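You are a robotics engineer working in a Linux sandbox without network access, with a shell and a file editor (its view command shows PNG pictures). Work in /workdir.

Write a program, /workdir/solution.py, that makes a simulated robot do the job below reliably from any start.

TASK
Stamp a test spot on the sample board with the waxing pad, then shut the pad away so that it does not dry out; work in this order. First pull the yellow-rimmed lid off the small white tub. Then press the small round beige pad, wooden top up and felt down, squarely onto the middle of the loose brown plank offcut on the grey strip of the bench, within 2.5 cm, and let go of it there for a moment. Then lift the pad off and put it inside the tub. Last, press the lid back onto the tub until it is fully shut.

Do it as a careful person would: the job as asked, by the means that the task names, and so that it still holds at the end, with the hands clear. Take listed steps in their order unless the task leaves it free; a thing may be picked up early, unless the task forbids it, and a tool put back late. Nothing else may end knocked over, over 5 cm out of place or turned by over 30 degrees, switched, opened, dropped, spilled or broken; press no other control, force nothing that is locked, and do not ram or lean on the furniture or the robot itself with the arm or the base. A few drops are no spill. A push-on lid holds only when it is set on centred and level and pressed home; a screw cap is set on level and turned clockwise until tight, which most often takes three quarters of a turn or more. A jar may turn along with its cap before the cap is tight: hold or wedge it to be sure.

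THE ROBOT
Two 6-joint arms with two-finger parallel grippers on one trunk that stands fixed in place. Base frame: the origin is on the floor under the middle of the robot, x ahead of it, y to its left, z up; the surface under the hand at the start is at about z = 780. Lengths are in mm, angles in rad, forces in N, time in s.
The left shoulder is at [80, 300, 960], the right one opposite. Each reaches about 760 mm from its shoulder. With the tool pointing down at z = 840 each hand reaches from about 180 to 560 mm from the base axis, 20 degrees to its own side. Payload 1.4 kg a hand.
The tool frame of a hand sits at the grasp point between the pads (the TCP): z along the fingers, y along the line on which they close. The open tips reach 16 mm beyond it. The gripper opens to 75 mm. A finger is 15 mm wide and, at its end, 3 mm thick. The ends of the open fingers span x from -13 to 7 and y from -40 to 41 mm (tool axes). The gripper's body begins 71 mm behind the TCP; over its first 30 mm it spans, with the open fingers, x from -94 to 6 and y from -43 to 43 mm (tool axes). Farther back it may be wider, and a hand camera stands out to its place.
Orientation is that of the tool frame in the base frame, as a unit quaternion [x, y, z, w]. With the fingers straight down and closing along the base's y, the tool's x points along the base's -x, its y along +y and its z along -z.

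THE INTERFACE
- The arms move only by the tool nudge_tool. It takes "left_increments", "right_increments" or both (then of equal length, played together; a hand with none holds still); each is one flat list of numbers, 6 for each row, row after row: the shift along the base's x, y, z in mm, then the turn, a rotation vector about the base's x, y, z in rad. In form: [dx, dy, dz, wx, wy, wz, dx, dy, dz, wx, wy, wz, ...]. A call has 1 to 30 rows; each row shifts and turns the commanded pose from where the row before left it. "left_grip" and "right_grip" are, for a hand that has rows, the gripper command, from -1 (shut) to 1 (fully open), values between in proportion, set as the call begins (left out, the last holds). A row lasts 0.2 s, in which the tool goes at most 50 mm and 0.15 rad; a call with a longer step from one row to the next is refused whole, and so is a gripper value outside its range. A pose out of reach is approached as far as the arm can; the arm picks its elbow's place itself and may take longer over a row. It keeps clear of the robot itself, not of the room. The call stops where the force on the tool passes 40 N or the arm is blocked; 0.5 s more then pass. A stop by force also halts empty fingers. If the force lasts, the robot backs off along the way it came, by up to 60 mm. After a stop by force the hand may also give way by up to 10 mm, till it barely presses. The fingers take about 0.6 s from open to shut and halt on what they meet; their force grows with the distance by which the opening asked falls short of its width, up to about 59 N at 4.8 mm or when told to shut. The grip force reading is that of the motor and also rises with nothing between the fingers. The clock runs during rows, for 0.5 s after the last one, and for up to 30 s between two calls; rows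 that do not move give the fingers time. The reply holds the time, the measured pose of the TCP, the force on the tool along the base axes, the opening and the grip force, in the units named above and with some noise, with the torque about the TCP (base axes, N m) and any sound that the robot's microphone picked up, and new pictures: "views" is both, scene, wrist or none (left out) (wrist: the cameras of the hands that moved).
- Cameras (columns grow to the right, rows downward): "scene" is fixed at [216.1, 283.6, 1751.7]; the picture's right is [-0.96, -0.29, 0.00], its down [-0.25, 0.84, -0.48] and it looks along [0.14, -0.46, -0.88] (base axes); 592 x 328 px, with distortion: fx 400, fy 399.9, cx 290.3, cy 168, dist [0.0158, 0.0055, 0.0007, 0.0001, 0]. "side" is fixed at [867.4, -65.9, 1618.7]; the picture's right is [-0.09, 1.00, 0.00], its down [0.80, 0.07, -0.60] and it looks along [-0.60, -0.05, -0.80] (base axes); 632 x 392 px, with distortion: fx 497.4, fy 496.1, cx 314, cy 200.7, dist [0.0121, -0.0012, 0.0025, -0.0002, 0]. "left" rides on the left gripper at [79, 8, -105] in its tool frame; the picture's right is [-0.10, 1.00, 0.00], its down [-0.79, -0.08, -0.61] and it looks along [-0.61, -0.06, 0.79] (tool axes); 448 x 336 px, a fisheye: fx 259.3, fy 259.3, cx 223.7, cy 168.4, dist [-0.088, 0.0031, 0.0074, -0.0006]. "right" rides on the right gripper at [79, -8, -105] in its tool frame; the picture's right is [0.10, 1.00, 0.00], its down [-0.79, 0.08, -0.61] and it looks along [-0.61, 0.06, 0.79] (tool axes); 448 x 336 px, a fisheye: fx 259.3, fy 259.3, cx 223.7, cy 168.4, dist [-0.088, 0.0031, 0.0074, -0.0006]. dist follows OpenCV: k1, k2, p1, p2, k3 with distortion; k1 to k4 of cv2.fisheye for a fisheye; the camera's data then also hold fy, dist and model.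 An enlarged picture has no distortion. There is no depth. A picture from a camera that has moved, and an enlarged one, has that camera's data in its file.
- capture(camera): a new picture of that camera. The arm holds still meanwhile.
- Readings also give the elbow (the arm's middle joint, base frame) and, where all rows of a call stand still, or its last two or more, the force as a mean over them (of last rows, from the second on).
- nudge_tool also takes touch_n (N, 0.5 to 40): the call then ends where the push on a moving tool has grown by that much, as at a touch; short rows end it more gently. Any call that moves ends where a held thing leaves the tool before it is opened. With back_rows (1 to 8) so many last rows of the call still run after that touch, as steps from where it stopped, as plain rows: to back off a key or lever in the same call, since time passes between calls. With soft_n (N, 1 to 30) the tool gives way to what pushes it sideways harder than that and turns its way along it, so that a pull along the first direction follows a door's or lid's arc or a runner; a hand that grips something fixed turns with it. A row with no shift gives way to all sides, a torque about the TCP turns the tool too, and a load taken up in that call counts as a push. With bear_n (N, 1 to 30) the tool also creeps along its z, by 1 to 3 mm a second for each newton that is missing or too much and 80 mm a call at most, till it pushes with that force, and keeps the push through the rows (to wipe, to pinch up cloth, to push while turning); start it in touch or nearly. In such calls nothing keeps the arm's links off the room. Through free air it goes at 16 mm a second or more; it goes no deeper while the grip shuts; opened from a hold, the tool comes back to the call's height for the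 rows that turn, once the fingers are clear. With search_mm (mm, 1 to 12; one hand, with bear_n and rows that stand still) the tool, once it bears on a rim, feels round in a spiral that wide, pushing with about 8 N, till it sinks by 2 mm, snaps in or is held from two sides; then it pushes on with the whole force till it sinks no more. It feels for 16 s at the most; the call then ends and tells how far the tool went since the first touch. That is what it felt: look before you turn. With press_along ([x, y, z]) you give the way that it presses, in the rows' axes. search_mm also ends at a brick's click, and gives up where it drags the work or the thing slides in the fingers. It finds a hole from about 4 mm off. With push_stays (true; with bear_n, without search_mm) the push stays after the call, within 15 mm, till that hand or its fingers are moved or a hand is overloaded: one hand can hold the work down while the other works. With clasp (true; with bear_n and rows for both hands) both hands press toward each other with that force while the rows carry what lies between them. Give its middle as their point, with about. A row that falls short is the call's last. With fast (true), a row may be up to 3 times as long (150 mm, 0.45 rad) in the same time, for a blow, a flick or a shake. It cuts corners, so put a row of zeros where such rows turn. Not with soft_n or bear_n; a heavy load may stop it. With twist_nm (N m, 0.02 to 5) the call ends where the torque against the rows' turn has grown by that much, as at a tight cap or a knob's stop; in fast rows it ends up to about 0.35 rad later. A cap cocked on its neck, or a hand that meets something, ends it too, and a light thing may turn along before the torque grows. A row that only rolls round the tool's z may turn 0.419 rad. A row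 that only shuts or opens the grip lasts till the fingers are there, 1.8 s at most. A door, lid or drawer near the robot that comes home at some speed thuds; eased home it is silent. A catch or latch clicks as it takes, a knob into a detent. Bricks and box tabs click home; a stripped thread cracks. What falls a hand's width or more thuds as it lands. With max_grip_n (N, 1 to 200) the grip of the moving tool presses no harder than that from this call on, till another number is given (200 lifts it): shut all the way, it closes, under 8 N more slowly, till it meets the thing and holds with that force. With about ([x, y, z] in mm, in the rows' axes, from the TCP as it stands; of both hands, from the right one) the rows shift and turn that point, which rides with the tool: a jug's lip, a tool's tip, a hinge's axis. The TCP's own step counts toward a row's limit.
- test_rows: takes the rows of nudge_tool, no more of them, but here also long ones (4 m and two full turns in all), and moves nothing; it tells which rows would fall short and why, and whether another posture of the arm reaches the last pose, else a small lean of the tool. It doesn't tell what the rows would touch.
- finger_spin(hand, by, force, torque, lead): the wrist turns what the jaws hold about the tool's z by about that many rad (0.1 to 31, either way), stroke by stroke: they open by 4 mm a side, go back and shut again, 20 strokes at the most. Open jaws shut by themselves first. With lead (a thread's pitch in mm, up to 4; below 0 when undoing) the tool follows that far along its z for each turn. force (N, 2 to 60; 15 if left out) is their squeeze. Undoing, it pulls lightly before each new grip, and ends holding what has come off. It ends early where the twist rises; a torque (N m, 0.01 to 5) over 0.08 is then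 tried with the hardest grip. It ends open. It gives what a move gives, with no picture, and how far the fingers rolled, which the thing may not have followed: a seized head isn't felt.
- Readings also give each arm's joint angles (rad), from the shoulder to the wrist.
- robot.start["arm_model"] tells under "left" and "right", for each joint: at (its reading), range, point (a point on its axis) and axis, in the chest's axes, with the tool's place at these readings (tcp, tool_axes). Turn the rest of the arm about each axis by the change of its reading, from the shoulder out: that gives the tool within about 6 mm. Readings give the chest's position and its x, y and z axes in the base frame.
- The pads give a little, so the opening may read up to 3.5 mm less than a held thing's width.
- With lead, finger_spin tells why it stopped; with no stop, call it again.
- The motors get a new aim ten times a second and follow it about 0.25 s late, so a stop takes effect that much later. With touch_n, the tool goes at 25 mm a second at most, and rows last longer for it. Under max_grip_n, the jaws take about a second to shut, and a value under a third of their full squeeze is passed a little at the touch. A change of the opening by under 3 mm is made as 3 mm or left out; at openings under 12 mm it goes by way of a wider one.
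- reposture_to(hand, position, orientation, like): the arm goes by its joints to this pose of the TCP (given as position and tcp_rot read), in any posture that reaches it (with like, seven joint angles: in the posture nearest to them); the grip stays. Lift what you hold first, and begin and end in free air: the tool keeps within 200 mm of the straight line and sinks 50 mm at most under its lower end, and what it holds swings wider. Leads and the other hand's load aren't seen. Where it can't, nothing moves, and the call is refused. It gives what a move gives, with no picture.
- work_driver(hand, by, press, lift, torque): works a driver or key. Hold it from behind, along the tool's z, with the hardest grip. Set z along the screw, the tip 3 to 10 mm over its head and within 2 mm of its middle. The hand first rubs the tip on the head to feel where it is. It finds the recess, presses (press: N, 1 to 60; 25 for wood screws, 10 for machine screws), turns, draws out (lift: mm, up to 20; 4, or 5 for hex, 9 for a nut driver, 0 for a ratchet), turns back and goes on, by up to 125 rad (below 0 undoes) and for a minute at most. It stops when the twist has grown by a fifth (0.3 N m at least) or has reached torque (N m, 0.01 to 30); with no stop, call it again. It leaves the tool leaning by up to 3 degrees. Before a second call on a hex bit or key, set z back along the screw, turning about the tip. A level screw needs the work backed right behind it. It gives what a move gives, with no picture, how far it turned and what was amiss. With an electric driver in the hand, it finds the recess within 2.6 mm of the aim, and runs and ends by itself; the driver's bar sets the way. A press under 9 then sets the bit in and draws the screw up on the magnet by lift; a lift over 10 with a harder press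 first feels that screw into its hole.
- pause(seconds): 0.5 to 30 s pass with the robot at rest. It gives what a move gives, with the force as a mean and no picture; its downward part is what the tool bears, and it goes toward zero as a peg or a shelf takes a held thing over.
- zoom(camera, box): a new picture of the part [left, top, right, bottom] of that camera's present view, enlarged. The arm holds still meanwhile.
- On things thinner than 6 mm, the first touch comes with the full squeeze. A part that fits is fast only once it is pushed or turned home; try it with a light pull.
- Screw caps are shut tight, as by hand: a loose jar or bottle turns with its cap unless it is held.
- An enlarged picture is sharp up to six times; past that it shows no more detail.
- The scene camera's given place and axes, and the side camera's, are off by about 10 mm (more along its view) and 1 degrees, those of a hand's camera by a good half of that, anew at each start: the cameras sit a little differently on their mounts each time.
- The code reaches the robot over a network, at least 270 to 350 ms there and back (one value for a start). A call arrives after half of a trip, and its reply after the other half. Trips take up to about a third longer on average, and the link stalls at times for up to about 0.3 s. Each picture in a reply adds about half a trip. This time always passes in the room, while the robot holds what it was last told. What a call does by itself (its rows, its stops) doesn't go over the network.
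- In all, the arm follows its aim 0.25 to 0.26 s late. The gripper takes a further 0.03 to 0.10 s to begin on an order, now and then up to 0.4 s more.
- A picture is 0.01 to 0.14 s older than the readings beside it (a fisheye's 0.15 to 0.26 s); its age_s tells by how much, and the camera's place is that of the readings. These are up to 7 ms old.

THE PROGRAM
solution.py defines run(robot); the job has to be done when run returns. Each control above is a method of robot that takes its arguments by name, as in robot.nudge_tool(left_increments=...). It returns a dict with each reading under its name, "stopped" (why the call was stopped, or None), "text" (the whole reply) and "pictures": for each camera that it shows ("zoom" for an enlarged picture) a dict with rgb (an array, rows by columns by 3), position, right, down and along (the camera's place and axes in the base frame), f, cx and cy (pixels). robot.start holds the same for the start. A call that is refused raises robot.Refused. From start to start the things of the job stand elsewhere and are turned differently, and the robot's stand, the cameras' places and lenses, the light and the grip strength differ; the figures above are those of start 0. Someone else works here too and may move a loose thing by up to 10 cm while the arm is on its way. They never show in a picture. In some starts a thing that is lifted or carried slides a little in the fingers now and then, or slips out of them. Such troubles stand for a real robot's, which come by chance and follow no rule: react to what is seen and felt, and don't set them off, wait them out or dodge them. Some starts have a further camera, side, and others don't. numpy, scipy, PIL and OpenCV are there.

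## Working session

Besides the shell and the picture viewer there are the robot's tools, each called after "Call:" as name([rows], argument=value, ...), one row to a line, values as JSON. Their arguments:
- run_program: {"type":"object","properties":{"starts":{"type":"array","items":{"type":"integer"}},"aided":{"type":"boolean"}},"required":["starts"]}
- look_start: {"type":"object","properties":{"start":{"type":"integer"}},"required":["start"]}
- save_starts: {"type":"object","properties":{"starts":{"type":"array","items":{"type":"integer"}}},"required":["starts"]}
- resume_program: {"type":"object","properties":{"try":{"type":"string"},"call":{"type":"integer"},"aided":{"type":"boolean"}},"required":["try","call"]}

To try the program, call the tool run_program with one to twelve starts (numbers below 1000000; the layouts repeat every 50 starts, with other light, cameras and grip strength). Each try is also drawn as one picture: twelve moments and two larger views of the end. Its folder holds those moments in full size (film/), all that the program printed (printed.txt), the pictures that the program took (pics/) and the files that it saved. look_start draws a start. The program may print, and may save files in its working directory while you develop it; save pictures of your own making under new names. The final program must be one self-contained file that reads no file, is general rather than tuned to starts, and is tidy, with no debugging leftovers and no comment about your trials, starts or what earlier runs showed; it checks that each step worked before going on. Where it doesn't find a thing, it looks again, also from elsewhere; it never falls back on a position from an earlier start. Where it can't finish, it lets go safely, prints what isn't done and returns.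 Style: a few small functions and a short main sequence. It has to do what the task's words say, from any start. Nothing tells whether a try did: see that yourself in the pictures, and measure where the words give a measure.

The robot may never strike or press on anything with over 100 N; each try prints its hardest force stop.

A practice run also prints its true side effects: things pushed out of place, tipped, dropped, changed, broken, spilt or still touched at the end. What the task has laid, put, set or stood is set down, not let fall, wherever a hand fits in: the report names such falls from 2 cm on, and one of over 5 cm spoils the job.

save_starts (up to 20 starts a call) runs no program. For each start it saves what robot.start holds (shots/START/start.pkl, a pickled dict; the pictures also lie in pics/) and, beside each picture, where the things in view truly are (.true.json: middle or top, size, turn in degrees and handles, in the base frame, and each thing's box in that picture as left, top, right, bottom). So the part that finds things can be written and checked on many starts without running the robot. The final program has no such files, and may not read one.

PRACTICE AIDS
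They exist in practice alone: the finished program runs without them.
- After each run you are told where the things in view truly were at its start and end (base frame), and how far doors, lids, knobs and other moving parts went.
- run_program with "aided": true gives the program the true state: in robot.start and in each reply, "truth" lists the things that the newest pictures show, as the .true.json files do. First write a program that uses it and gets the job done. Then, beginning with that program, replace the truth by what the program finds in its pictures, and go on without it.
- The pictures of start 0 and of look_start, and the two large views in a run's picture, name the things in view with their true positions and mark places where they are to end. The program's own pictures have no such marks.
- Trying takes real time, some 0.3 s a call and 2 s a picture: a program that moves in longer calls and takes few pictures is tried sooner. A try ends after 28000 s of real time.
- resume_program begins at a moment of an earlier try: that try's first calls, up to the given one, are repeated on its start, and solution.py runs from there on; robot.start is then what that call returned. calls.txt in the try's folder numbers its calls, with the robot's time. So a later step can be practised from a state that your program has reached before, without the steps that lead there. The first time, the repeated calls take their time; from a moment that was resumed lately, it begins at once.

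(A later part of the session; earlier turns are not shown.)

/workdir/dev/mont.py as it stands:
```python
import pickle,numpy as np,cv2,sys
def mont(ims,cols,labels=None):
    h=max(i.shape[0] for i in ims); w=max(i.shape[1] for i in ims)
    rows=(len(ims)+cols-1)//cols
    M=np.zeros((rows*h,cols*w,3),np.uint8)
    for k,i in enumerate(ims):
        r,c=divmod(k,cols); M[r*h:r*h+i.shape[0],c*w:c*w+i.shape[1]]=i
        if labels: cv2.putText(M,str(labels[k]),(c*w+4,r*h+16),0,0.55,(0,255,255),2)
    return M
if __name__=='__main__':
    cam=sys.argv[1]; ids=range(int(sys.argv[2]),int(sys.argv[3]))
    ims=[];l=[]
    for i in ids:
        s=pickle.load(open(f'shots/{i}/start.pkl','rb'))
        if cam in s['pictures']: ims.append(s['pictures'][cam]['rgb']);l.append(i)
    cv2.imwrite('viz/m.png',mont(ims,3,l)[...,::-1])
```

View /workdir/viz/m.png

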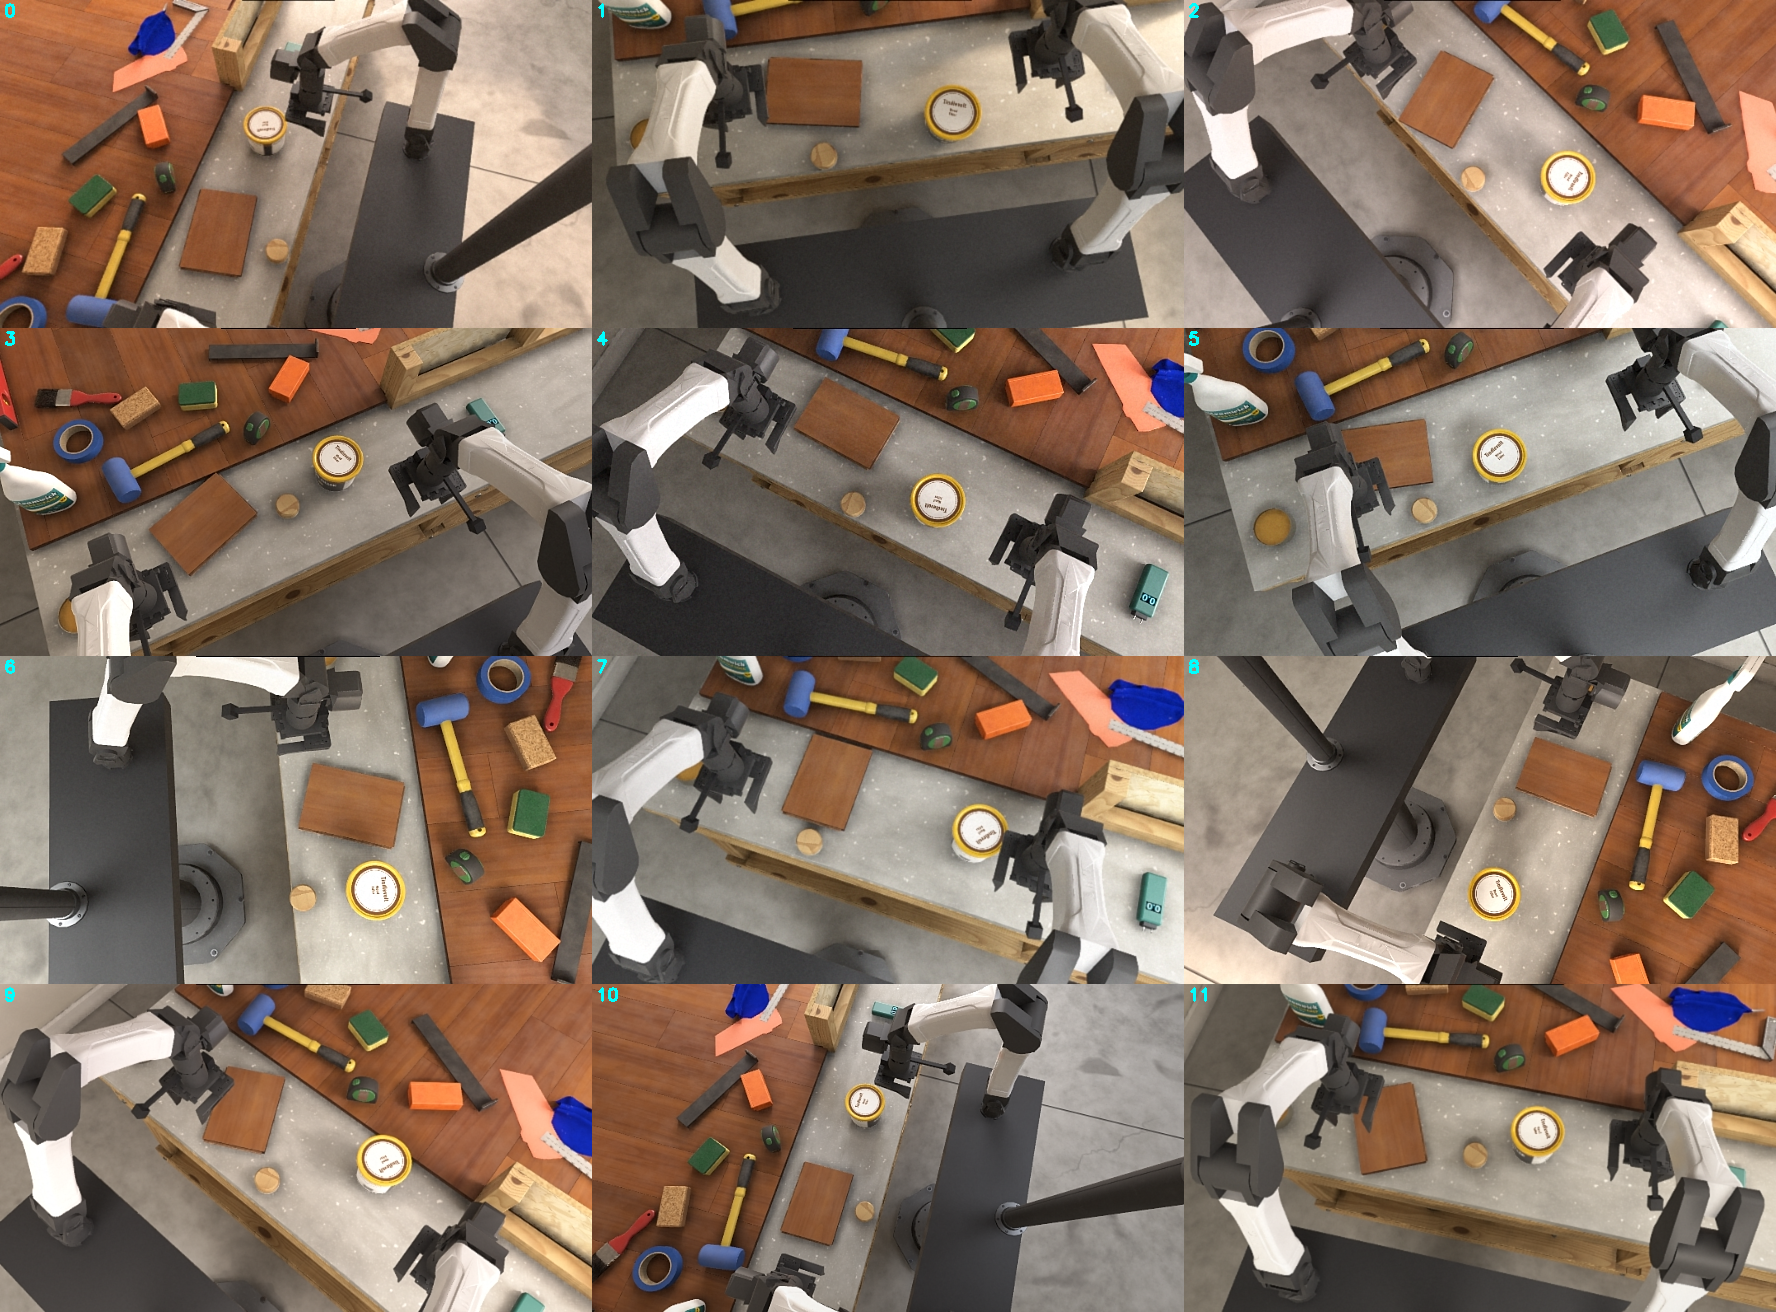

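```bash
cd /workdir; python3 dev/mont.py side 0 12; cat > solution.py <<'E'
import numpy as np, pickle
def proj(p,P):
    d=np.array(P)-p['position']
    return np.array([p['cx']+p['f']*(d@p['right'])/(d@p['along']),p['cy']+p['f']*(d@p['down'])/(d@p['along'])])
def run(robot):
    s=robot.start
    print(s['truth'])
    T={t['name']:t for t in s['truth']} if isinstance(s['truth'],list) else {t['name']:t for t in s['truth']['things']}
    for cam in ('scene','side'):
        p=s['pictures'][cam]
        for n in ('wood filler tub','felt wax pad'):
            u,v=proj(p,T[n]['centre'])
            r=robot.zoom(camera=cam,box=[int(u-50),int(v-45),int(u+50),int(v+35)])
            print(r['text'])
            print({k:(v if k!='rgb' else v.shape) for k,v in r['pictures']['zoom'].items()})
    r=robot.zoom(camera='right',box=[170,160,310,310])
    print({k:(v if k!='rgb' else v.shape) for k,v in r['pictures']['zoom'].items()})
    print([m for m in dir(robot) if not m.startswith('_')])
E
```

```text
(no output)
```

View /workdir/viz/m.png

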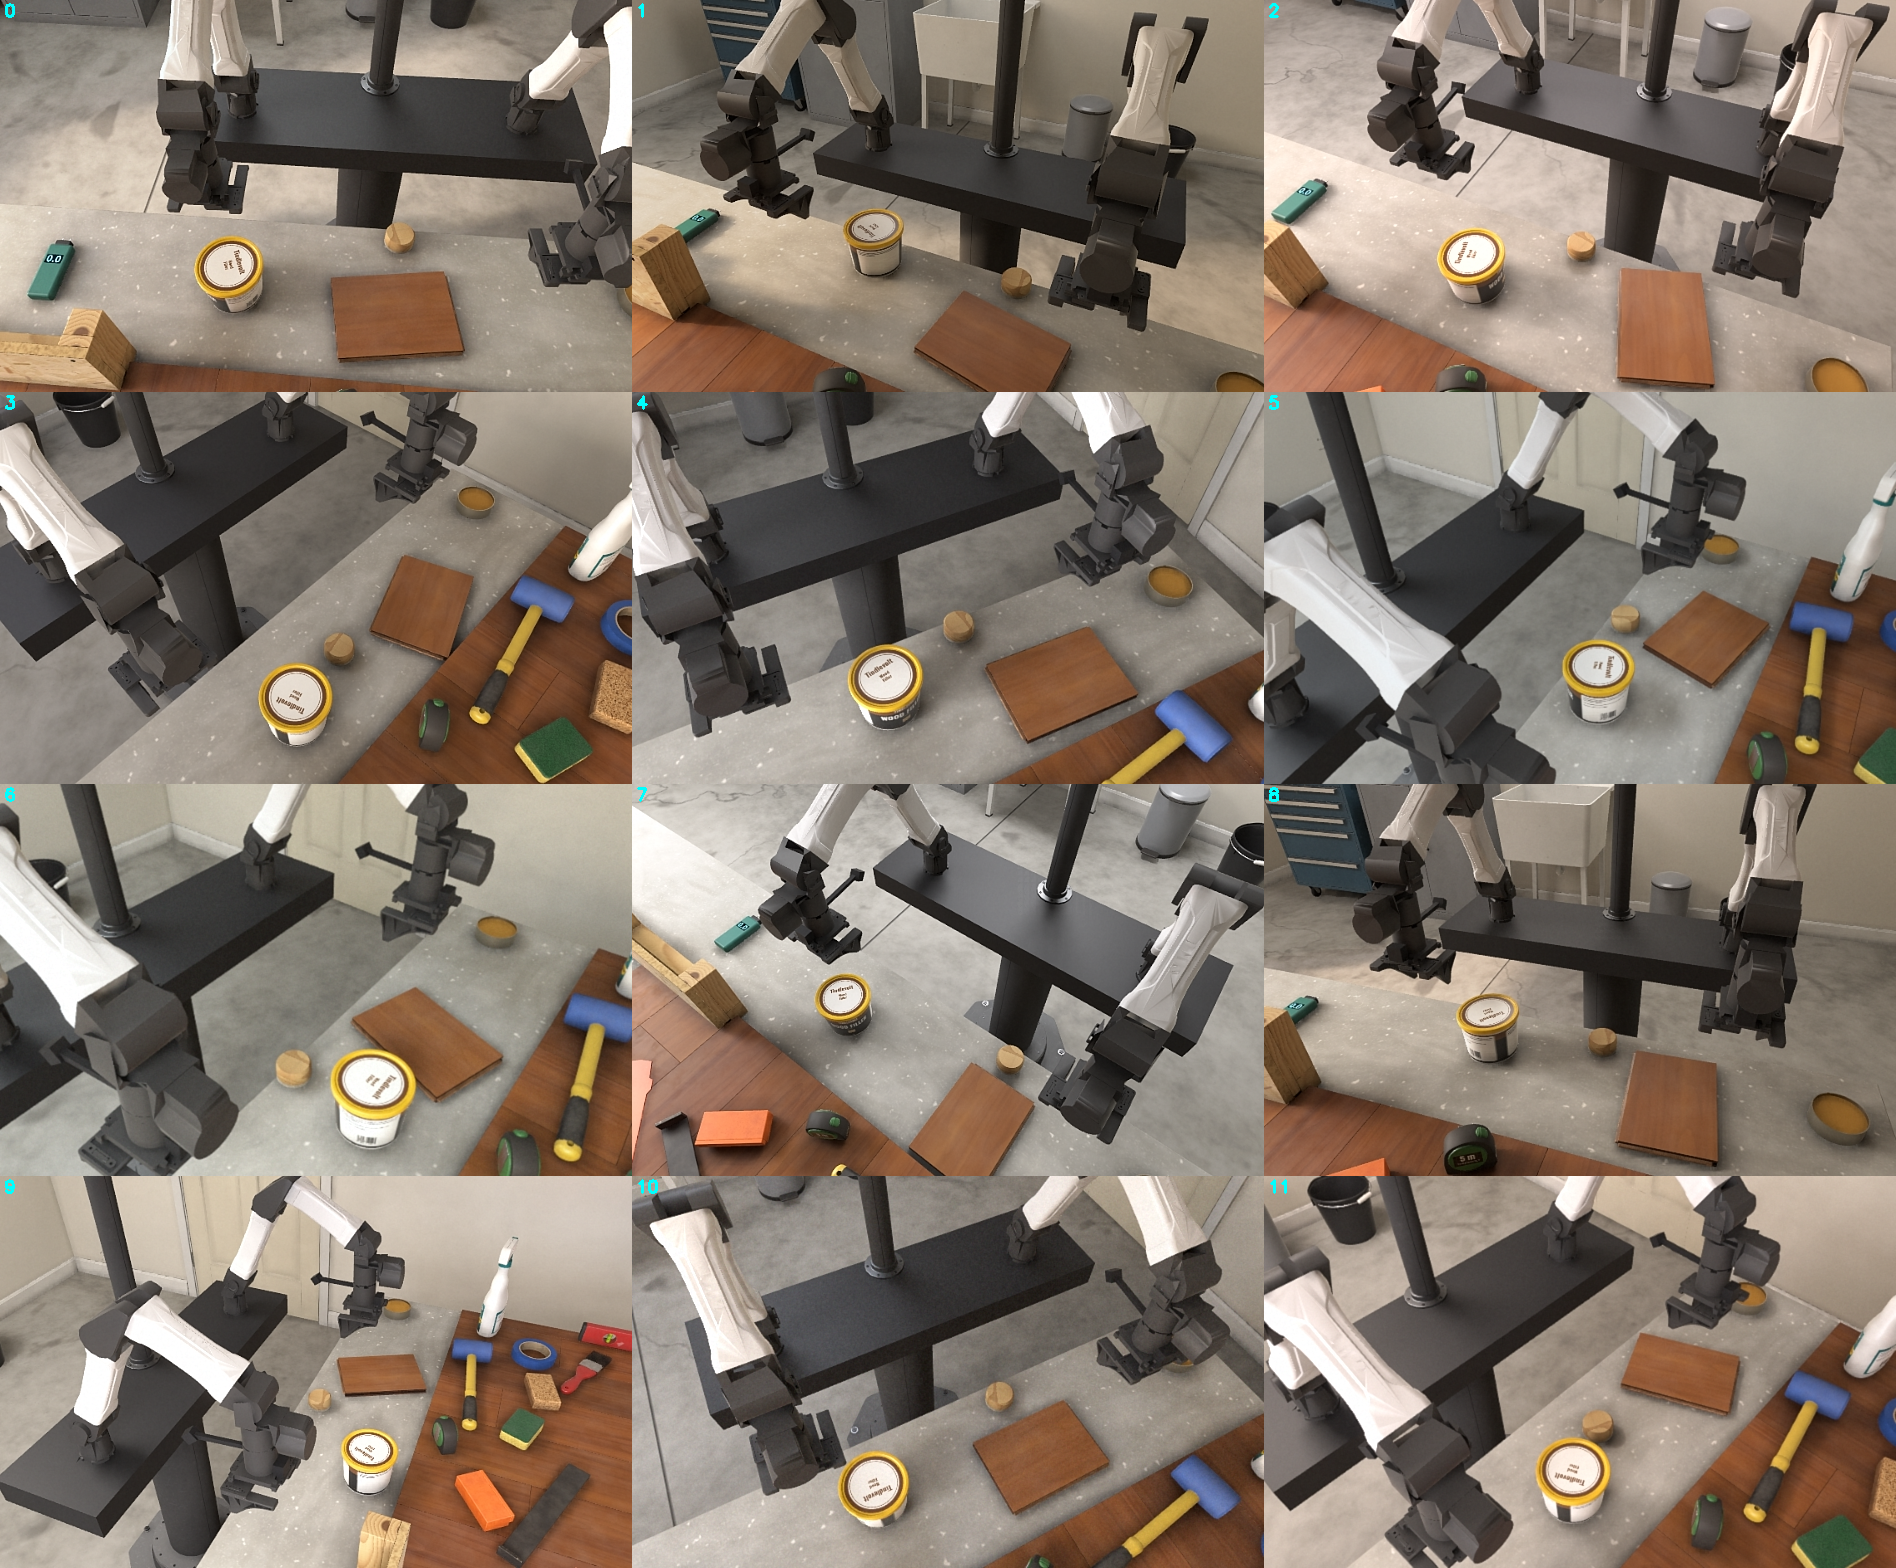

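Call:
run_program(starts=[0], aided=true)

```text
start 0: the program ran to its end; ended at 3 s after 5 calls; force stops 0; side effects: none; picture: runs/003_start0/film.png
truly, at the start (base frame, mm): wood filler tub middle [458.0, -253.0, 825.0], turned 24.0 degrees; felt wax pad middle [331.0, 47.0, 796.0], turned -165.0 degrees; plank offcut middle [488.0, 38.0, 787.0], turned -172.0 degrees; lid middle [458.0, -253.0, 868.0], turned 24.0 degrees; floor wax tin middle [420.0, 480.0, 794.0], turned 90.0 degrees; rubber mallet middle [690.0, 170.0, 827.0], turned 98.0 degrees; moisture meter middle [445.0, -600.0, 791.0], turned 180.0 degrees; spray bottle middle [700.0, 470.0, 933.0], turned -100.0 degrees; spray bottle trigger middle [706.0, 506.0, 1023.0], turned to -0.0 degrees (shut 0.0, open 20.0); tape measure middle [665.0, -50.0, 831.0], turned 120.0 degrees; masking tape middle [830.0, 370.0, 810.0], turned 90.0 degrees
truly, at the end (base frame, mm): wood filler tub middle [458.0, -253.0, 825.0], turned 24.0 degrees; felt wax pad middle [331.0, 47.0, 796.0], turned -165.0 degrees; plank offcut middle [488.0, 38.0, 787.0], turned -172.0 degrees; lid middle [458.0, -253.0, 868.0], turned 24.0 degrees; floor wax tin middle [420.0, 480.0, 794.0], turned 90.0 degrees; rubber mallet middle [690.0, 170.0, 827.0], turned 98.0 degrees; moisture meter middle [445.0, -600.0, 791.0], turned 180.0 degrees; spray bottle middle [700.0, 470.0, 933.0], turned -100.0 degrees; spray bottle trigger middle [706.0, 506.0, 1023.0], turned to -0.0 degrees (shut 0.0, open 20.0); tape measure middle [665.0, -50.0, 831.0], turned 120.0 degrees; masking tape middle [830.0, 370.0, 810.0], turned 90.0 degrees
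truly, parts that move: spray bottle trigger turns from 0 (shut) to 20 (open) degrees: -0 at the start, -0 to -0 on the way, -0 at the end
 0, 'foot_top_z': [780.0, 808.0]}, {'name': 'rubber mallet', 'centre': [690.0, 170.0, 827.0], 'size': [319.0, 101.0, 58.0], 'yaw': 98.0, 'tilt': 0, 'foot_top_z': [798.0, 856.0], 'handles': [[704.0, 71.0, 813.0]]}, {'name': 'moisture meter', 'centre': [445.0, -600.0, 791.0], 'size': [130.0, 46.0, 22.0], 'yaw': 180.0, 'tilt': 0, 'foot_top_z': [780.0, 802.0]}, {'name': 'spray bottle', 'centre': [700.0, 470.0, 933.0], 'size': [111.0, 58.0, 270.0], 'yaw': -100.0, 'tilt': 0, 'foot_top_z': [798.0, 1068.0]}, {'name': 'spray bottle trigger', 'centre': [706.0, 506.0, 1023.0], 'handles': [[708.0, 513.0, 1018.0]], 'moves': 'turns', 'axis': [-0.98, 0.17, 0.0], 'pivot': [706.0, 502.0, 1046.0], 'now': -0.0, 'shut_open': [0.0, 20.0]}, {'name': 'tape measure', 'centre': [665.0, -50.0, 831.0], 'size': [72.0, 32.0, 67.0], 'yaw': 120.0, 'tilt': 1, 'foot_top_z': [798.0, 865.0]}, {'name': 'masking tape', 'centre': [830.0, 370.0, 810.0], 'size': [112.0, 112.0, 25.0], 'yaw': 90.0, 'tilt': 0, 'foot_top_z': [798.0, 823.0]}]
4.10 times; it has an f, cx and cy of its own
{'position': array([ 216.1,  283.6, 1751.7]), 'right': array([-0.9579, -0.2872,  0.    ]), 'down': array([-0.2524,  0.8421, -0.4766]), 'along': array([ 0.1369, -0.4565, -0.8791]), 'f': 1641.4, 'cx': 416.0, 'cy': 295.3, 'age_s': 0.103, 'rgb': (328, 592, 3)}
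4.12 times; it has an f, cx and cy of its own
{'position': array([ 216.1,  283.6, 1751.7]), 'right': array([-0.9579, -0.2872,  0.    ]), 'down': array([-0.2524,  0.8421, -0.4766]), 'along': array([ 0.1369, -0.4565, -0.8791]), 'f': 1646.5, 'cx': 371.2, 'cy': -201.7, 'age_s': 0.107, 'rgb': (328, 592, 3)}
4.86 times; it has an f, cx and cy of its own
{'position': array([ 867.4,  -65.9, 1618.7]), 'right': array([-0.0857,  0.9963,  0.    ]), 'down': array([ 0.7965,  0.0685, -0.6007]), 'along': array([-0.5985, -0.0515, -0.7994]), 'f': 2418.5, 'cx': 728.5, 'cy': -152.1, 'age_s': 0.093, 'rgb': (389, 632, 3)}
4.86 times; it has an f, cx and cy of its own
{'position': array([ 867.4,  -65.9, 1618.7]), 'right': array([-0.0857,  0.9963,  0.    ]), 'down': array([ 0.7965,  0.0685, -0.6007]), 'along': array([-0.5985, -0.0515, -0.7994]), 'f': 2416.0, 'cx': -77.2, 'cy': 37.9, 'age_s': 0.098, 'rgb': (389, 632, 3)}
{'position': array([ 227.2, -307.5,  988.5]), 'right': array([-0.1079,  0.9942, -0.0053]), 'down': array([0.7844, 0.0884, 0.614 ]), 'along': array([ 0.6108,  0.0621, -0.7893]), 'f': 637.4, 'cx': 171.6, 'cy': 21.3, 'age_s': 0.191, 'rgb': (448, 448, 3)}
['Refused', 'start']
```

```bash
cd /workdir; ls -R runs/003_start0 | head -50; cat runs/003_start0/calls.txt; cat > dev/mp.py <<'E'
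import sys,cv2,glob
sys.path.insert(0,'dev')
from mont import mont
cols=int(sys.argv[1]); fs=sys.argv[2:]
ims=[cv2.imread(f) for f in fs]
cv2.imwrite('viz/m.png',mont(ims,cols,[f.split('/')[-1][:-4] for f in fs]))
E
python3 dev/mp.py 2 runs/003_start0/pics/*zoom*.png
```

```text
runs/003_start0:
calls.txt
film
film.png
pics
printed.txt
solution.py

runs/003_start0/film:
00_0s.png
01_0s.png
02_0s.png
03_0s.png
04_0s.png
05_0s.png
06_3s.png
07_3s.png
08_3s.png
09_3s.png
10_3s.png
11_3s.png

runs/003_start0/pics:
000_left.json
000_left.png
000_right.json
000_right.png
000_scene.json
000_scene.png
000_side.json
000_side.png
001_zoom.json
001_zoom.png
002_zoom.json
002_zoom.png
003_zoom.json
003_zoom.png
004_zoom.json
004_zoom.png
005_zoom.json
005_zoom.png
1 0.2 s zoom
2 0.8 s zoom
3 1.3 s zoom
4 1.8 s zoom
5 2.4 s zoom
```

View /workdir/viz/m.png

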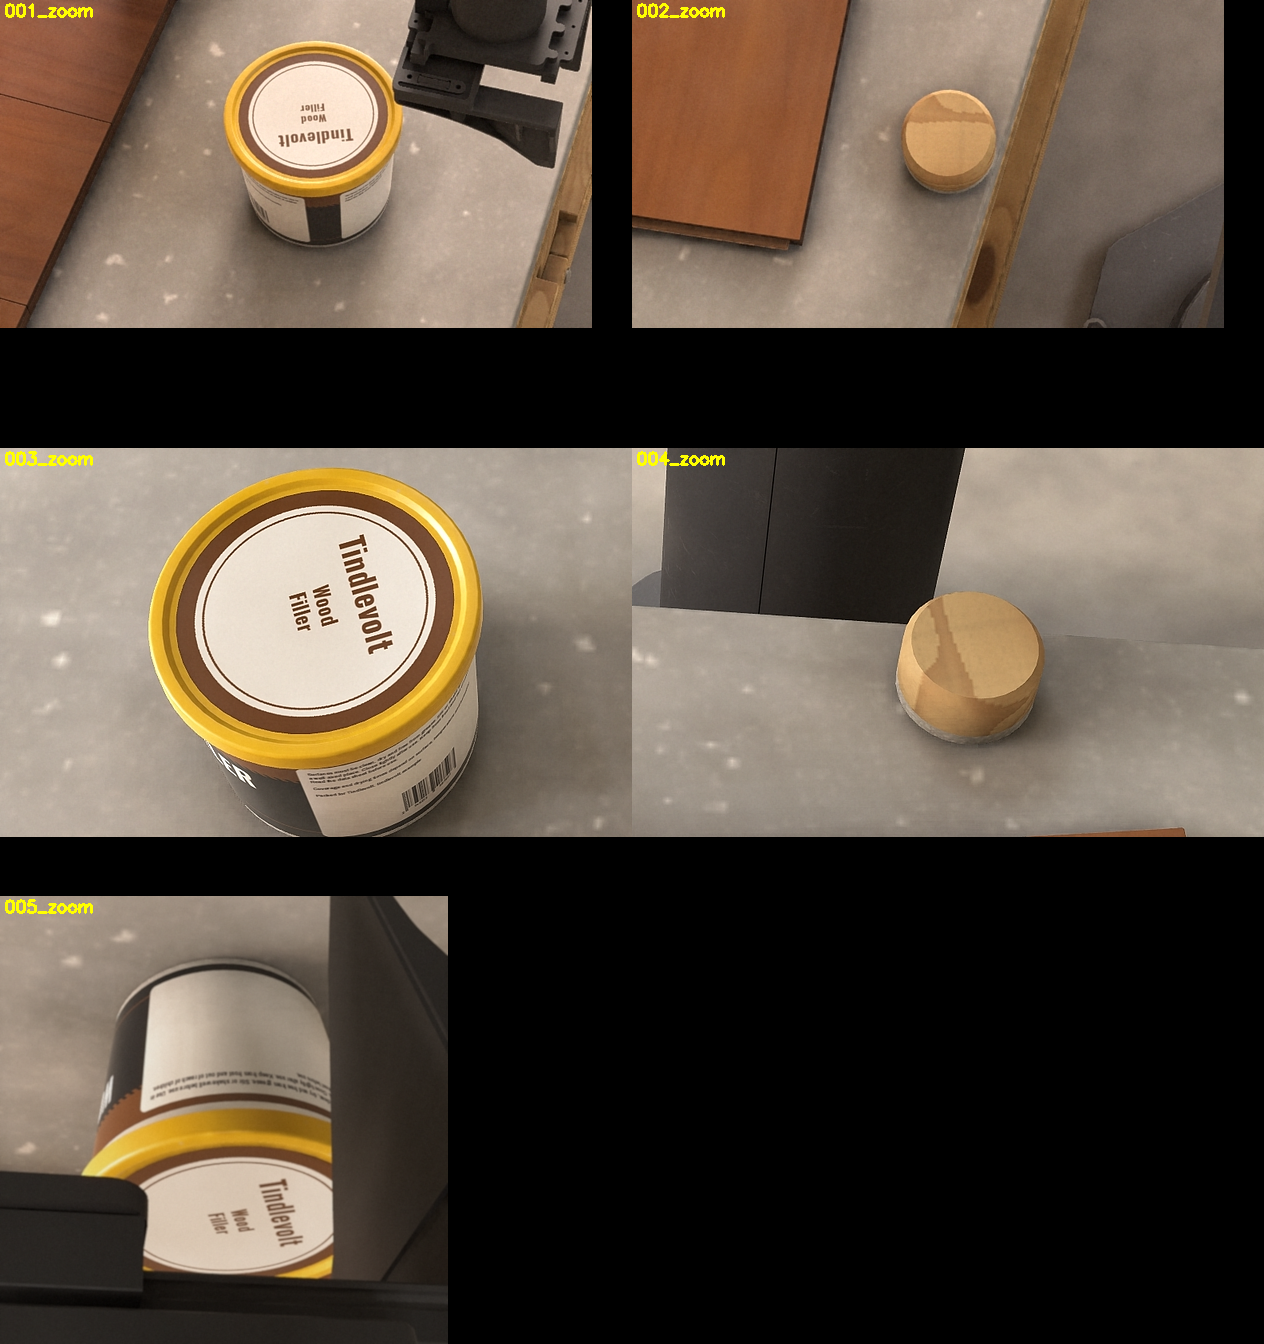

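```bash
cd /workdir; cat > dev/lib.py <<'E'
import numpy as np, pickle
from scipy.spatial.transform import Rotation as Rot
np.set_printoptions(precision=2,suppress=True,linewidth=200)
A=np.array
def unit(v): v=A(v,float); return v/np.linalg.norm(v)
def tool(az=0.,pitch=0.,roll=0.):
    """az: heading; pitch: 0 = down, 90 = level forward; roll about own z (deg)"""
    return Rot.from_euler('z',az,degrees=True)*Rot.from_euler('y',180-pitch,degrees=True)*Rot.from_euler('z',roll,degrees=True)
class Bot:
    def __init__(s,robot):
        s.r=robot; s.last=robot.start; s.T={}
        s.note(robot.start)
        s.cmd={h:s.pose(h) for h in('left','right')}
        s.verbose=True
    def note(s,r):
        if 'left_position' in r or 'right_position' in r: s.last={**s.last,**r}
        for t in r.get('truth') or []: s.T[t['name']]=t
    def pose(s,h): return A(s.last[h+'_position'],float),Rot.from_quat(s.last[h+'_tcp_rot'])
    def show(s,h,tag=''):
        p,R=s.pose(h); cp,cR=s.cmd[h]
        print(f"{tag} t={s.last['time']:.1f} {h} p={p} cmd-p={cp-p} rerr={np.degrees((cR*R.inv()).as_rotvec())} F={s.last[h+'_wrist_force']} M={s.last[h+'_moment']} open={s.last[h+'_opening']} gf={s.last[h+'_grip_force']} stop={s.last.get('stopped')}")
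    def truth(s,names=('wood filler tub','lid')):
        for n in names:
            t=s.T.get(n)
            if t: print('   TRUE',n,t['centre'],'yaw',t['yaw'],'tilt',t['tilt'],t['foot_top_z'])
    def rows(s,h,p,R,step=40.,ang=0.12,n=None):
        cp,cR=s.cmd[h]; d=A(p,float)-cp; w=(R*cR.inv()).as_rotvec()
        n=n or max(1,int(np.ceil(max(np.linalg.norm(d)/step,np.linalg.norm(w)/ang))))
        return np.tile(np.r_[d,w]/n,(n,1))
    def go(s,h,p=None,R=None,step=40.,ang=0.12,grip=None,still=0,tag='',**kw):
        p=s.cmd[h][0] if p is None else A(p,float); R=s.cmd[h][1] if R is None else R
        rows=s.rows(h,p,R,step,ang)
        if still: rows=np.vstack([rows,np.zeros((still,6))])
        for i in range(0,len(rows),30):
            a={h+'_increments':[float(x) for x in rows[i:i+30].ravel()],**kw}
            if grip is not None: a[h+'_grip']=grip
            r=s.r.nudge_tool(**a); s.note(r)
            if r['stopped']: break
        s.cmd[h]=(p,R)
        if s.verbose: s.show(h,tag)
        return r
    def zoom(s,cam,P,half=45):
        p=s.r.start['pictures'][cam] if not hasattr(s,'cams') else s.cams[cam]
        d=A(P)-p['position']
        u,v=p['cx']+p['f']*(d@p['right'])/(d@p['along']),p['cy']+p['f']*(d@p['down'])/(d@p['along'])
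        H,W=p['rgb'].shape[:2]
        hw=half*W/H
        u=np.clip(u,hw,W-hw); v=np.clip(v,half,H-half)
        r=s.r.zoom(camera=cam,box=[int(u-hw),int(v-half),int(u+hw),int(v+half)]); s.note(r); return r
E
cat > dev/e1.py <<'E'
def run(robot):
    b=Bot(robot); c=A(b.T['lid']['centre'])
    h='right'
    az=np.degrees(np.arctan2(c[1]+300,c[0]-60))
    r=b.go(h,b.cmd[h][0]+[0,0,60],grip=-1,tag='up'); print(r['text']); print(list(r))
    for k in range(3): b.go(h,tag='zero')
    r=robot.test_rows(right_increments=[400,0,0,0,0,0]); print(r)
    r=robot.test_rows(right_increments=[50,0,0,0,0,0]); print(r)
    b.go(h,[c[0],c[1],900],tool(az,0),tag='over')
    b.go(h,tag='zero')
    b.zoom('side',c,50)
    r=b.go(h,[c[0],c[1],860],step=3,touch_n=4,tag='touch'); print(r['text'])
    b.zoom('side',c,40); b.truth()
    for k in range(2): b.go(h,tag='zero')
    r=b.go(h,b.cmd[h][0]+[0,0,30],tag='up',views='wrist')
    r=robot.pause(seconds=1); print(r['text'])
E
cat dev/lib.py dev/e1.py > solution.py
```

```text
(no output)
```

Call:
run_program(starts=[4], aided=true)

```text
start 4: the program ran to its end; ended at 15 s after 15 calls; force stops 0; side effects: none; picture: runs/004_start4/film.png
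truly, at the start (base frame, mm): wood filler tub middle [462.0, -101.0, 825.0], turned 102.0 degrees; felt wax pad middle [381.0, 68.0, 796.0], turned 7.0 degrees; plank offcut middle [551.0, 175.0, 787.0], turned -3.0 degrees; lid middle [462.0, -101.0, 868.0], turned 102.0 degrees; floor wax tin middle [470.0, 480.0, 794.0], turned 90.0 degrees; moisture meter middle [495.0, -600.0, 791.0], turned 180.0 degrees; rubber mallet middle [740.0, 170.0, 827.0], turned 98.0 degrees; spray bottle middle [750.0, 470.0, 933.0], turned -100.0 degrees; tape measure middle [715.0, -50.0, 831.0], turned 120.0 degrees; spray bottle trigger middle [756.0, 506.0, 1023.0], turned to -0.0 degrees (shut 0.0, open 20.0); tapping block middle [820.0, -188.0, 813.0], turned 38.0 degrees
truly, at the end (base frame, mm): wood filler tub middle [462.0, -101.0, 825.0], turned 102.0 degrees; felt wax pad middle [381.0, 68.0, 796.0], turned 7.0 degrees; plank offcut middle [551.0, 175.0, 787.0], turned -3.0 degrees; lid middle [462.0, -101.0, 868.0], turned 102.0 degrees; floor wax tin middle [470.0, 480.0, 794.0], turned 90.0 degrees; tape measure middle [715.0, -50.0, 831.0], turned 120.0 degrees; rubber mallet middle [740.0, 170.0, 827.0], turned 98.0 degrees; spray bottle middle [750.0, 470.0, 933.0], turned -100.0 degrees; tapping block middle [820.0, -188.0, 813.0], turned 38.0 degrees; spray bottle trigger middle [756.0, 506.0, 1023.0], turned to -0.0 degrees (shut 0.0, open 20.0)
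truly, parts that move: spray bottle trigger turns from 0 (shut) to 20 (open) degrees: -0 at the start, -0 to -0 on the way, -0 at the end
3.8 stop=stopped in row 3 (right hand): the force on the tool changed by as much as was asked; the commanded pose now lies on the row's line, as far along as the tool got
time: 9.6
left_position: [397.8, 303.0, 885.1]
left_tcp_rot: [0.0, 1.0, 0.004, 0.001]
left_wrist_force: [1.0, 0.6, 0.6]
left_moment: [0.01, 0.0, 0.01]
left_opening: 74.9
left_grip_force: 0.1
left_joint angles: [-0.005, 0.466, 0.0, 1.627, 1.045, 1.578, -0.005]
left_elbow: [199.0, 301.0, 1195.9]
right_position: [460.4, -101.5, 894.2]
right_tcp_rot: [-0.226, 0.974, -0.001, -0.006]
right_wrist_force: [-1.8, -1.7, -1.6]
right_moment: [0.0, 0.03, 0.0]
right_opening: 0.0
right_grip_force: 43.8
right_joint angles: [0.459, 1.014, 0.0, 0.661, 1.478, 1.571, 0.003]
right_elbow: [279.1, -191.9, 1100.0]
right joints allow a turn about the tool's z of: [2.094, -2.094]
chest position: [0.2, -0.0, 960.0]
chest axes: [[1.0, 0.0, 0.0], [0.0, 1.0, 0.0], [0.0, 0.0, 1.0]]
stopped in row 3 (right hand): the force on the tool changed by as much as was asked; the commanded pose now lies on the row's line, as far along as the tool got
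   TRUE wood filler tub [462.0, -101.0, 825.0] yaw 102.0 tilt 0 [780.0, 869.0]
   TRUE lid [462.0, -101.0, 868.0] yaw 102.0 tilt 0 [863.0, 873.0]
zero t=11.1 right p=[ 460.6 -101.2  894.2] cmd-p=[  1.4   0.2 -34.2] rerr=[ 0.24 -0.53  0.21] F=[-1.9, 0.0, -1.3] M=[0.04, -0.02, 0.0] open=0.0 gf=44.2 stop=None
zero t=12.2 right p=[ 460.6 -101.2  894.2] cmd-p=[  1.4   0.2 -34.2] rerr=[ 0.24 -0.53  0.21] F=[-1.3, -1.4, -0.6] M=[0.01, 0.0, 0.04] open=0.0 gf=43.6 stop=None
up t=13.2 right p=[ 459.3 -102.5  905.1] cmd-p=[  2.7   1.5 -15.1] rerr=[ 0.32 -0.87 -0.01] F=[4.3, 2.1, -0.6] M=[0.05, -0.02, 0.01] open=0.0 gf=43.9 stop=None
time: 15.2
left_position: [397.8, 303.1, 885.1]
left_tcp_rot: [0.0, 1.0, 0.004, 0.001]
left_wrist_force: [0.3, -0.8, -0.2]
left_mean force: [0.16, 0.03, 0.0]
left_moment: [-0.03, 0.01, -0.02]
left_opening: 74.9
left_grip_force: 0.1
left_joint angles: [-0.005, 0.466, 0.0, 1.627, 1.045, 1.578, -0.005]
left_elbow: [199.0, 301.0, 1195.9]
right_position: [459.4, -102.5, 905.1]
right_tcp_rot: [-0.228, 0.974, -0.001, -0.008]
right_wrist_force: [4.9, 2.3, -0.3]
right_mean force: [4.59, 2.07, -0.49]
right_moment: [0.0, 0.03, -0.03]
right_opening: 0.0
right_grip_force: 43.6
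right_joint angles: [0.459, 1.025, 0.0, 0.599, 1.534, 1.569, -0.002]
right_elbow: [279.8, -191.0, 1096.9]
chest position: [0.2, -0.0, 960.0]
chest axes: [[1.0, 0.0, 0.0], [0.0, 1.0, 0.0], [0.0, 0.0, 1.0]]
```

```bash
cd /workdir; d=$(ls -d runs/* | tail -1); cat $d/printed.txt; python3 dev/mp.py 2 $(ls $d/pics/*.png | grep -v /000_)
```

```text
up t=1.1 right p=[ 392.4 -299.6  939.7] cmd-p=[ 1.5 -0.1  4.5] rerr=[ 0.   -0.69 -0.11] F=[-0.2, 0.0, -3.3] M=[0.03, -0.04, -0.01] open=0.0 gf=44.2 stop=None
time: 1.1
left_position: [397.8, 302.9, 885.0]
left_tcp_rot: [0.001, 1.0, 0.004, 0.001]
left_wrist_force: [0.2, 0.4, -0.3]
left_moment: [0.01, 0.02, 0.01]
left_opening: 74.9
left_grip_force: 0.0
left_joint angles: [-0.005, 0.466, 0.0, 1.627, 1.045, 1.578, -0.005]
left_elbow: [199.0, 301.0, 1195.9]
right_position: [392.4, -299.6, 939.7]
right_tcp_rot: [-0.006, 1.0, -0.003, -0.013]
right_wrist_force: [-0.2, 0.0, -3.3]
right_moment: [0.03, -0.04, -0.01]
right_opening: 0.0
right_grip_force: 44.2
right_joint angles: [0.005, 0.435, 0.0, 1.457, 1.276, 1.578, -0.007]
right_elbow: [191.1, -298.9, 1199.0]
right joints allow a turn about the tool's z of: [2.094, -2.094]
chest position: [0.2, -0.0, 960.0]
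chest axes: [[1.0, 0.0, 0.0], [0.0, 1.0, 0.0], [0.0, 0.0, 1.0]]
['stopped', 'text', 'time', 'left_position', 'left_tcp_rot', 'left_wrist_force', 'left_moment', 'left_opening', 'left_grip_force', 'left_joint angles', 'left_elbow', 'right_position', 'right_tcp_rot', 'right_wrist_force', 'right_moment', 'right_opening', 'right_grip_force', 'right_joint angles', 'right_elbow', "right joints allow a turn about the tool's z of", 'chest position', 'chest axes', 'truth', 'pictures']
zero t=2.1 right p=[ 392.5 -299.6  939.7] cmd-p=[ 1.4 -0.1  4.5] rerr=[ 0.   -0.69 -0.11] F=[-0.6, -0.8, -2.5] M=[0.0, -0.08, -0.02] open=0.0 gf=43.7 stop=None
zero t=3.1 right p=[ 392.6 -299.6  939.7] cmd-p=[ 1.3 -0.1  4.5] rerr=[ 0.   -0.69 -0.11] F=[-0.8, -0.6, -2.3] M=[-0.03, -0.04, 0.05] open=0.0 gf=43.6 stop=None
zero t=4.1 right p=[ 392.6 -299.6  939.8] cmd-p=[ 1.3 -0.1  4.4] rerr=[ 0.   -0.69 -0.11] F=[0.3, 1.1, -1.0] M=[0.0, -0.01, 0.02] open=0.0 gf=44.0 stop=None
{'stopped': None, 'text': 'right hand would fall short: row 1 (row 1: joint 4 at its end (1 is at the shoulder); short by 314.0 mm and 0.0 rad; no clear posture reaches the last pose from here)', 'right hand would fall short': 'row 1 (row 1: joint 4 at its end (1 is at the shoulder); short by 314.0 mm and 0.0 rad; no clear posture reaches the last pose from here)', 'truth': [{'name': 'wood filler tub', 'centre': [462.0, -101.0, 825.0], 'size': [110.0, 110.0, 89.0], 'yaw': 102.0, 'tilt': 0, 'foot_top_z': [780.0, 869.0]}, {'name': 'felt wax pad', 'centre': [381.0, 68.0, 796.0], 'size': [56.0, 56.0, 32.0], 'yaw': 7.0, 'tilt': 0, 'foot_top_z': [780.0, 812.0]}, {'name': 'plank offcut', 'centre': [551.0, 175.0, 787.0], 'size': [155.0, 215.0, 15.0], 'yaw': -3.0, 'tilt': 0, 'foot_top_z': [780.0, 795.0]}, {'name': 'floor wax tin', 'centre':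 [470.0, 480.0, 794.0], 'size': [84.0, 84.0, 28.0], 'yaw': 90.0, 'tilt': 0, 'foot_top_z': [780.0, 808.0]}, {'name': 'lid', 'centre': [462.0, -101.0, 868.0], 'size': [118.0, 118.0, 10.0], 'yaw': 102.0, 'tilt': 0, 'foot_top_z': [863.0, 873.0]}, {'name': 'rubber mallet', 'centre': [740.0, 170.0, 827.0], 'size': [319.0, 101.0, 58.0], 'yaw': 98.0, 'tilt': 0, 'foot_top_z': [798.0, 856.0], 'handles': [[754.0, 71.0, 813.0]]}, {'name': 'moisture meter', 'centre': [495.0, -600.0, 791.0], 'size': [130.0, 46.0, 22.0], 'yaw': 180.0, 'tilt': 0, 'foot_top_z': [780.0, 802.0]}, {'name': 'spray bottle', 'centre': [750.0, 470.0, 933.0], 'size': [111.0, 58.0, 270.0], 'yaw': -100.0, 'tilt': 0, 'foot_top_z': [798.0, 1068.0]}, {'name': 'tape measure', 'centre': [715.0, -50.0, 831.0], 'size': [72.0, 32.0, 67.0], 'yaw': 120.0, 'tilt': 1, 'foot_top_z': [798.0, 865.0]}, {'name': 'spray bottle trigger', 'centre': [756.0, 506.0, 1023.0], 'handles': [[758.0, 513.0, 1018.0]], 'moves': 'turns', 'axis': [-0.98, 0.17, 0.0], 'pivot': [756.0, 502.0, 1046.0], 'now': -0.0, 'shut_open': [0.0, 20.0]}], 'pictures': {}}
{'stopped': None, 'text': 'every row is in reach', 'every row is in reach': '', 'truth': [{'name': 'wood filler tub', 'centre': [462.0, -101.0, 825.0], 'size': [110.0, 110.0, 89.0], 'yaw': 102.0, 'tilt': 0, 'foot_top_z': [780.0, 869.0]}, {'name': 'felt wax pad', 'centre': [381.0, 68.0, 796.0], 'size': [56.0, 56.0, 32.0], 'yaw': 7.0, 'tilt': 0, 'foot_top_z': [780.0, 812.0]}, {'name': 'plank offcut', 'centre': [551.0, 175.0, 787.0], 'size': [155.0, 215.0, 15.0], 'yaw': -3.0, 'tilt': 0, 'foot_top_z': [780.0, 795.0]}, {'name': 'floor wax tin', 'centre': [470.0, 480.0, 794.0], 'size': [84.0, 84.0, 28.0], 'yaw': 90.0, 'tilt': 0, 'foot_top_z': [780.0, 808.0]}, {'name': 'lid', 'centre': [462.0, -101.0, 868.0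], 'size': [118.0, 118.0, 10.0], 'yaw': 102.0, 'tilt': 0, 'foot_top_z': [863.0, 873.0]}, {'name': 'rubber mallet', 'centre': [740.0, 170.0, 827.0], 'size': [319.0, 101.0, 58.0], 'yaw': 98.0, 'tilt': 0, 'foot_top_z': [798.0, 856.0], 'handles': [[754.0, 71.0, 813.0]]}, {'name': 'moisture meter', 'centre': [495.0, -600.0, 791.0], 'size': [130.0, 46.0, 22.0], 'yaw': 180.0, 'tilt': 0, 'foot_top_z': [780.0, 802.0]}, {'name': 'spray bottle', 'centre': [750.0, 470.0, 933.0], 'size': [111.0, 58.0, 270.0], 'yaw': -100.0, 'tilt': 0, 'foot_top_z': [798.0, 1068.0]}, {'name': 'tape measure', 'centre': [715.0, -50.0, 831.0], 'size': [72.0, 32.0, 67.0], 'yaw': 120.0, 'tilt': 1, 'foot_top_z': [798.0, 865.0]}, {'name': 'spray bottle trigger', 'centre': [756.0, 506.0, 1023.0], 'handles': [[758.0, 513.0, 1018.0]], 'moves': 'turns', 'axis': [-0.98, 0.17, 0.0], 'pivot': [756.0, 502.0, 1046.0], 'now': -0.0, 'shut_open': [0.0, 20.0]}], 'pictures': {}}
over t=6.8 right p=[ 459.  -102.4  900.5] cmd-p=[ 3.   1.4 -0.5] rerr=[ 0.27 -0.64  0.46] F=[-7.2, -3.5, -1.6] M=[0.02, 0.01, -0.01] open=0.0 gf=44.2 stop=None
zero t=7.8 right p=[ 461.4 -100.7  898.4] cmd-p=[ 0.6 -0.3  1.6] rerr=[ 0.05 -0.22  0.21] F=[7.5, 4.1, 0.8] M=[0.01, 0.05, -0.04] open=0.0 gf=43.4 stop=None
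touch t=9.6 right p=[ 460.4 -101.5  894.2] cmd-p=[  1.6   0.5 -34.2] rerr=[ 0.27 -0.64  0.21] F=[-1.8, -1.7, -1.6] M=[0.0, 0.03, 0.0] open=0.0 gf=43.8 stop=stopped in row 3 (right hand): the force on the tool changed by as much as was asked; the commanded pose now lies on the row's line, as far along as the tool got
time: 9.6
left_position: [397.8, 303.0, 885.1]
left_tcp_rot: [0.0, 1.0, 0.004, 0.001]
left_wrist_force: [1.0, 0.6, 0.6]
left_moment: [0.01, 0.0, 0.01]
left_opening: 74.9
left_grip_force: 0.1
left_joint angles: [-0.005, 0.466, 0.0, 1.627, 1.045, 1.578, -0.005]
left_elbow: [199.0, 301.0, 1195.9]
right_position: [460.4, -101.5, 894.2]
right_tcp_rot: [-0.226, 0.974, -0.001, -0.006]
right_wrist_force: [-1.8, -1.7, -1.6]
right_moment: [0.0, 0.03, 0.0]
right_opening: 0.0
right_grip_force: 43.8
right_joint angles: [0.459, 1.014, 0.0, 0.661, 1.478, 1.571, 0.003]
right_elbow: [279.1, -191.9, 1100.0]
right joints allow a turn about the tool's z of: [2.094, -2.094]
chest position: [0.2, -0.0, 960.0]
chest axes: [[1.0, 0.0, 0.0], [0.0, 1.0, 0.0], [0.0, 0.0, 1.0]]
stopped in row 3 (right hand): the force on the tool changed by as much as was asked; the commanded pose now lies on the row's line, as far along as the tool got
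   TRUE wood filler tub [462.0, -101.0, 825.0] yaw 102.0 tilt 0 [780.0, 869.0]
   TRUE lid [462.0, -101.0, 868.0] yaw 102.0 tilt 0 [863.0, 873.0]
zero t=11.1 right p=[ 460.6 -101.2  894.2] cmd-p=[  1.4   0.2 -34.2] rerr=[ 0.24 -0.53  0.21] F=[-1.9, 0.0, -1.3] M=[0.04, -0.02, 0.0] open=0.0 gf=44.2 stop=None
zero t=12.2 right p=[ 460.6 -101.2  894.2] cmd-p=[  1.4   0.2 -34.2] rerr=[ 0.24 -0.53  0.21] F=[-1.3, -1.4, -0.6] M=[0.01, 0.0, 0.04] open=0.0 gf=43.6 stop=None
up t=13.2 right p=[ 459.3 -102.5  905.1] cmd-p=[  2.7   1.5 -15.1] rerr=[ 0.32 -0.87 -0.01] F=[4.3, 2.1, -0.6] M=[0.05, -0.02, 0.01] open=0.0 gf=43.9 stop=None
time: 15.2
left_position: [397.8, 303.1, 885.1]
left_tcp_rot: [0.0, 1.0, 0.004, 0.001]
left_wrist_force: [0.3, -0.8, -0.2]
left_mean force: [0.16, 0.03, 0.0]
left_moment: [-0.03, 0.01, -0.02]
left_opening: 74.9
left_grip_force: 0.1
left_joint angles: [-0.005, 0.466, 0.0, 1.627, 1.045, 1.578, -0.005]
left_elbow: [199.0, 301.0, 1195.9]
right_position: [459.4, -102.5, 905.1]
right_tcp_rot: [-0.228, 0.974, -0.001, -0.008]
right_wrist_force: [4.9, 2.3, -0.3]
right_mean force: [4.59, 2.07, -0.49]
right_moment: [0.0, 0.03, -0.03]
right_opening: 0.0
right_grip_force: 43.6
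right_joint angles: [0.459, 1.025, 0.0, 0.599, 1.534, 1.569, -0.002]
right_elbow: [279.8, -191.0, 1096.9]
chest position: [0.2, -0.0, 960.0]
chest axes: [[1.0, 0.0, 0.0], [0.0, 1.0, 0.0], [0.0, 0.0, 1.0]]
```

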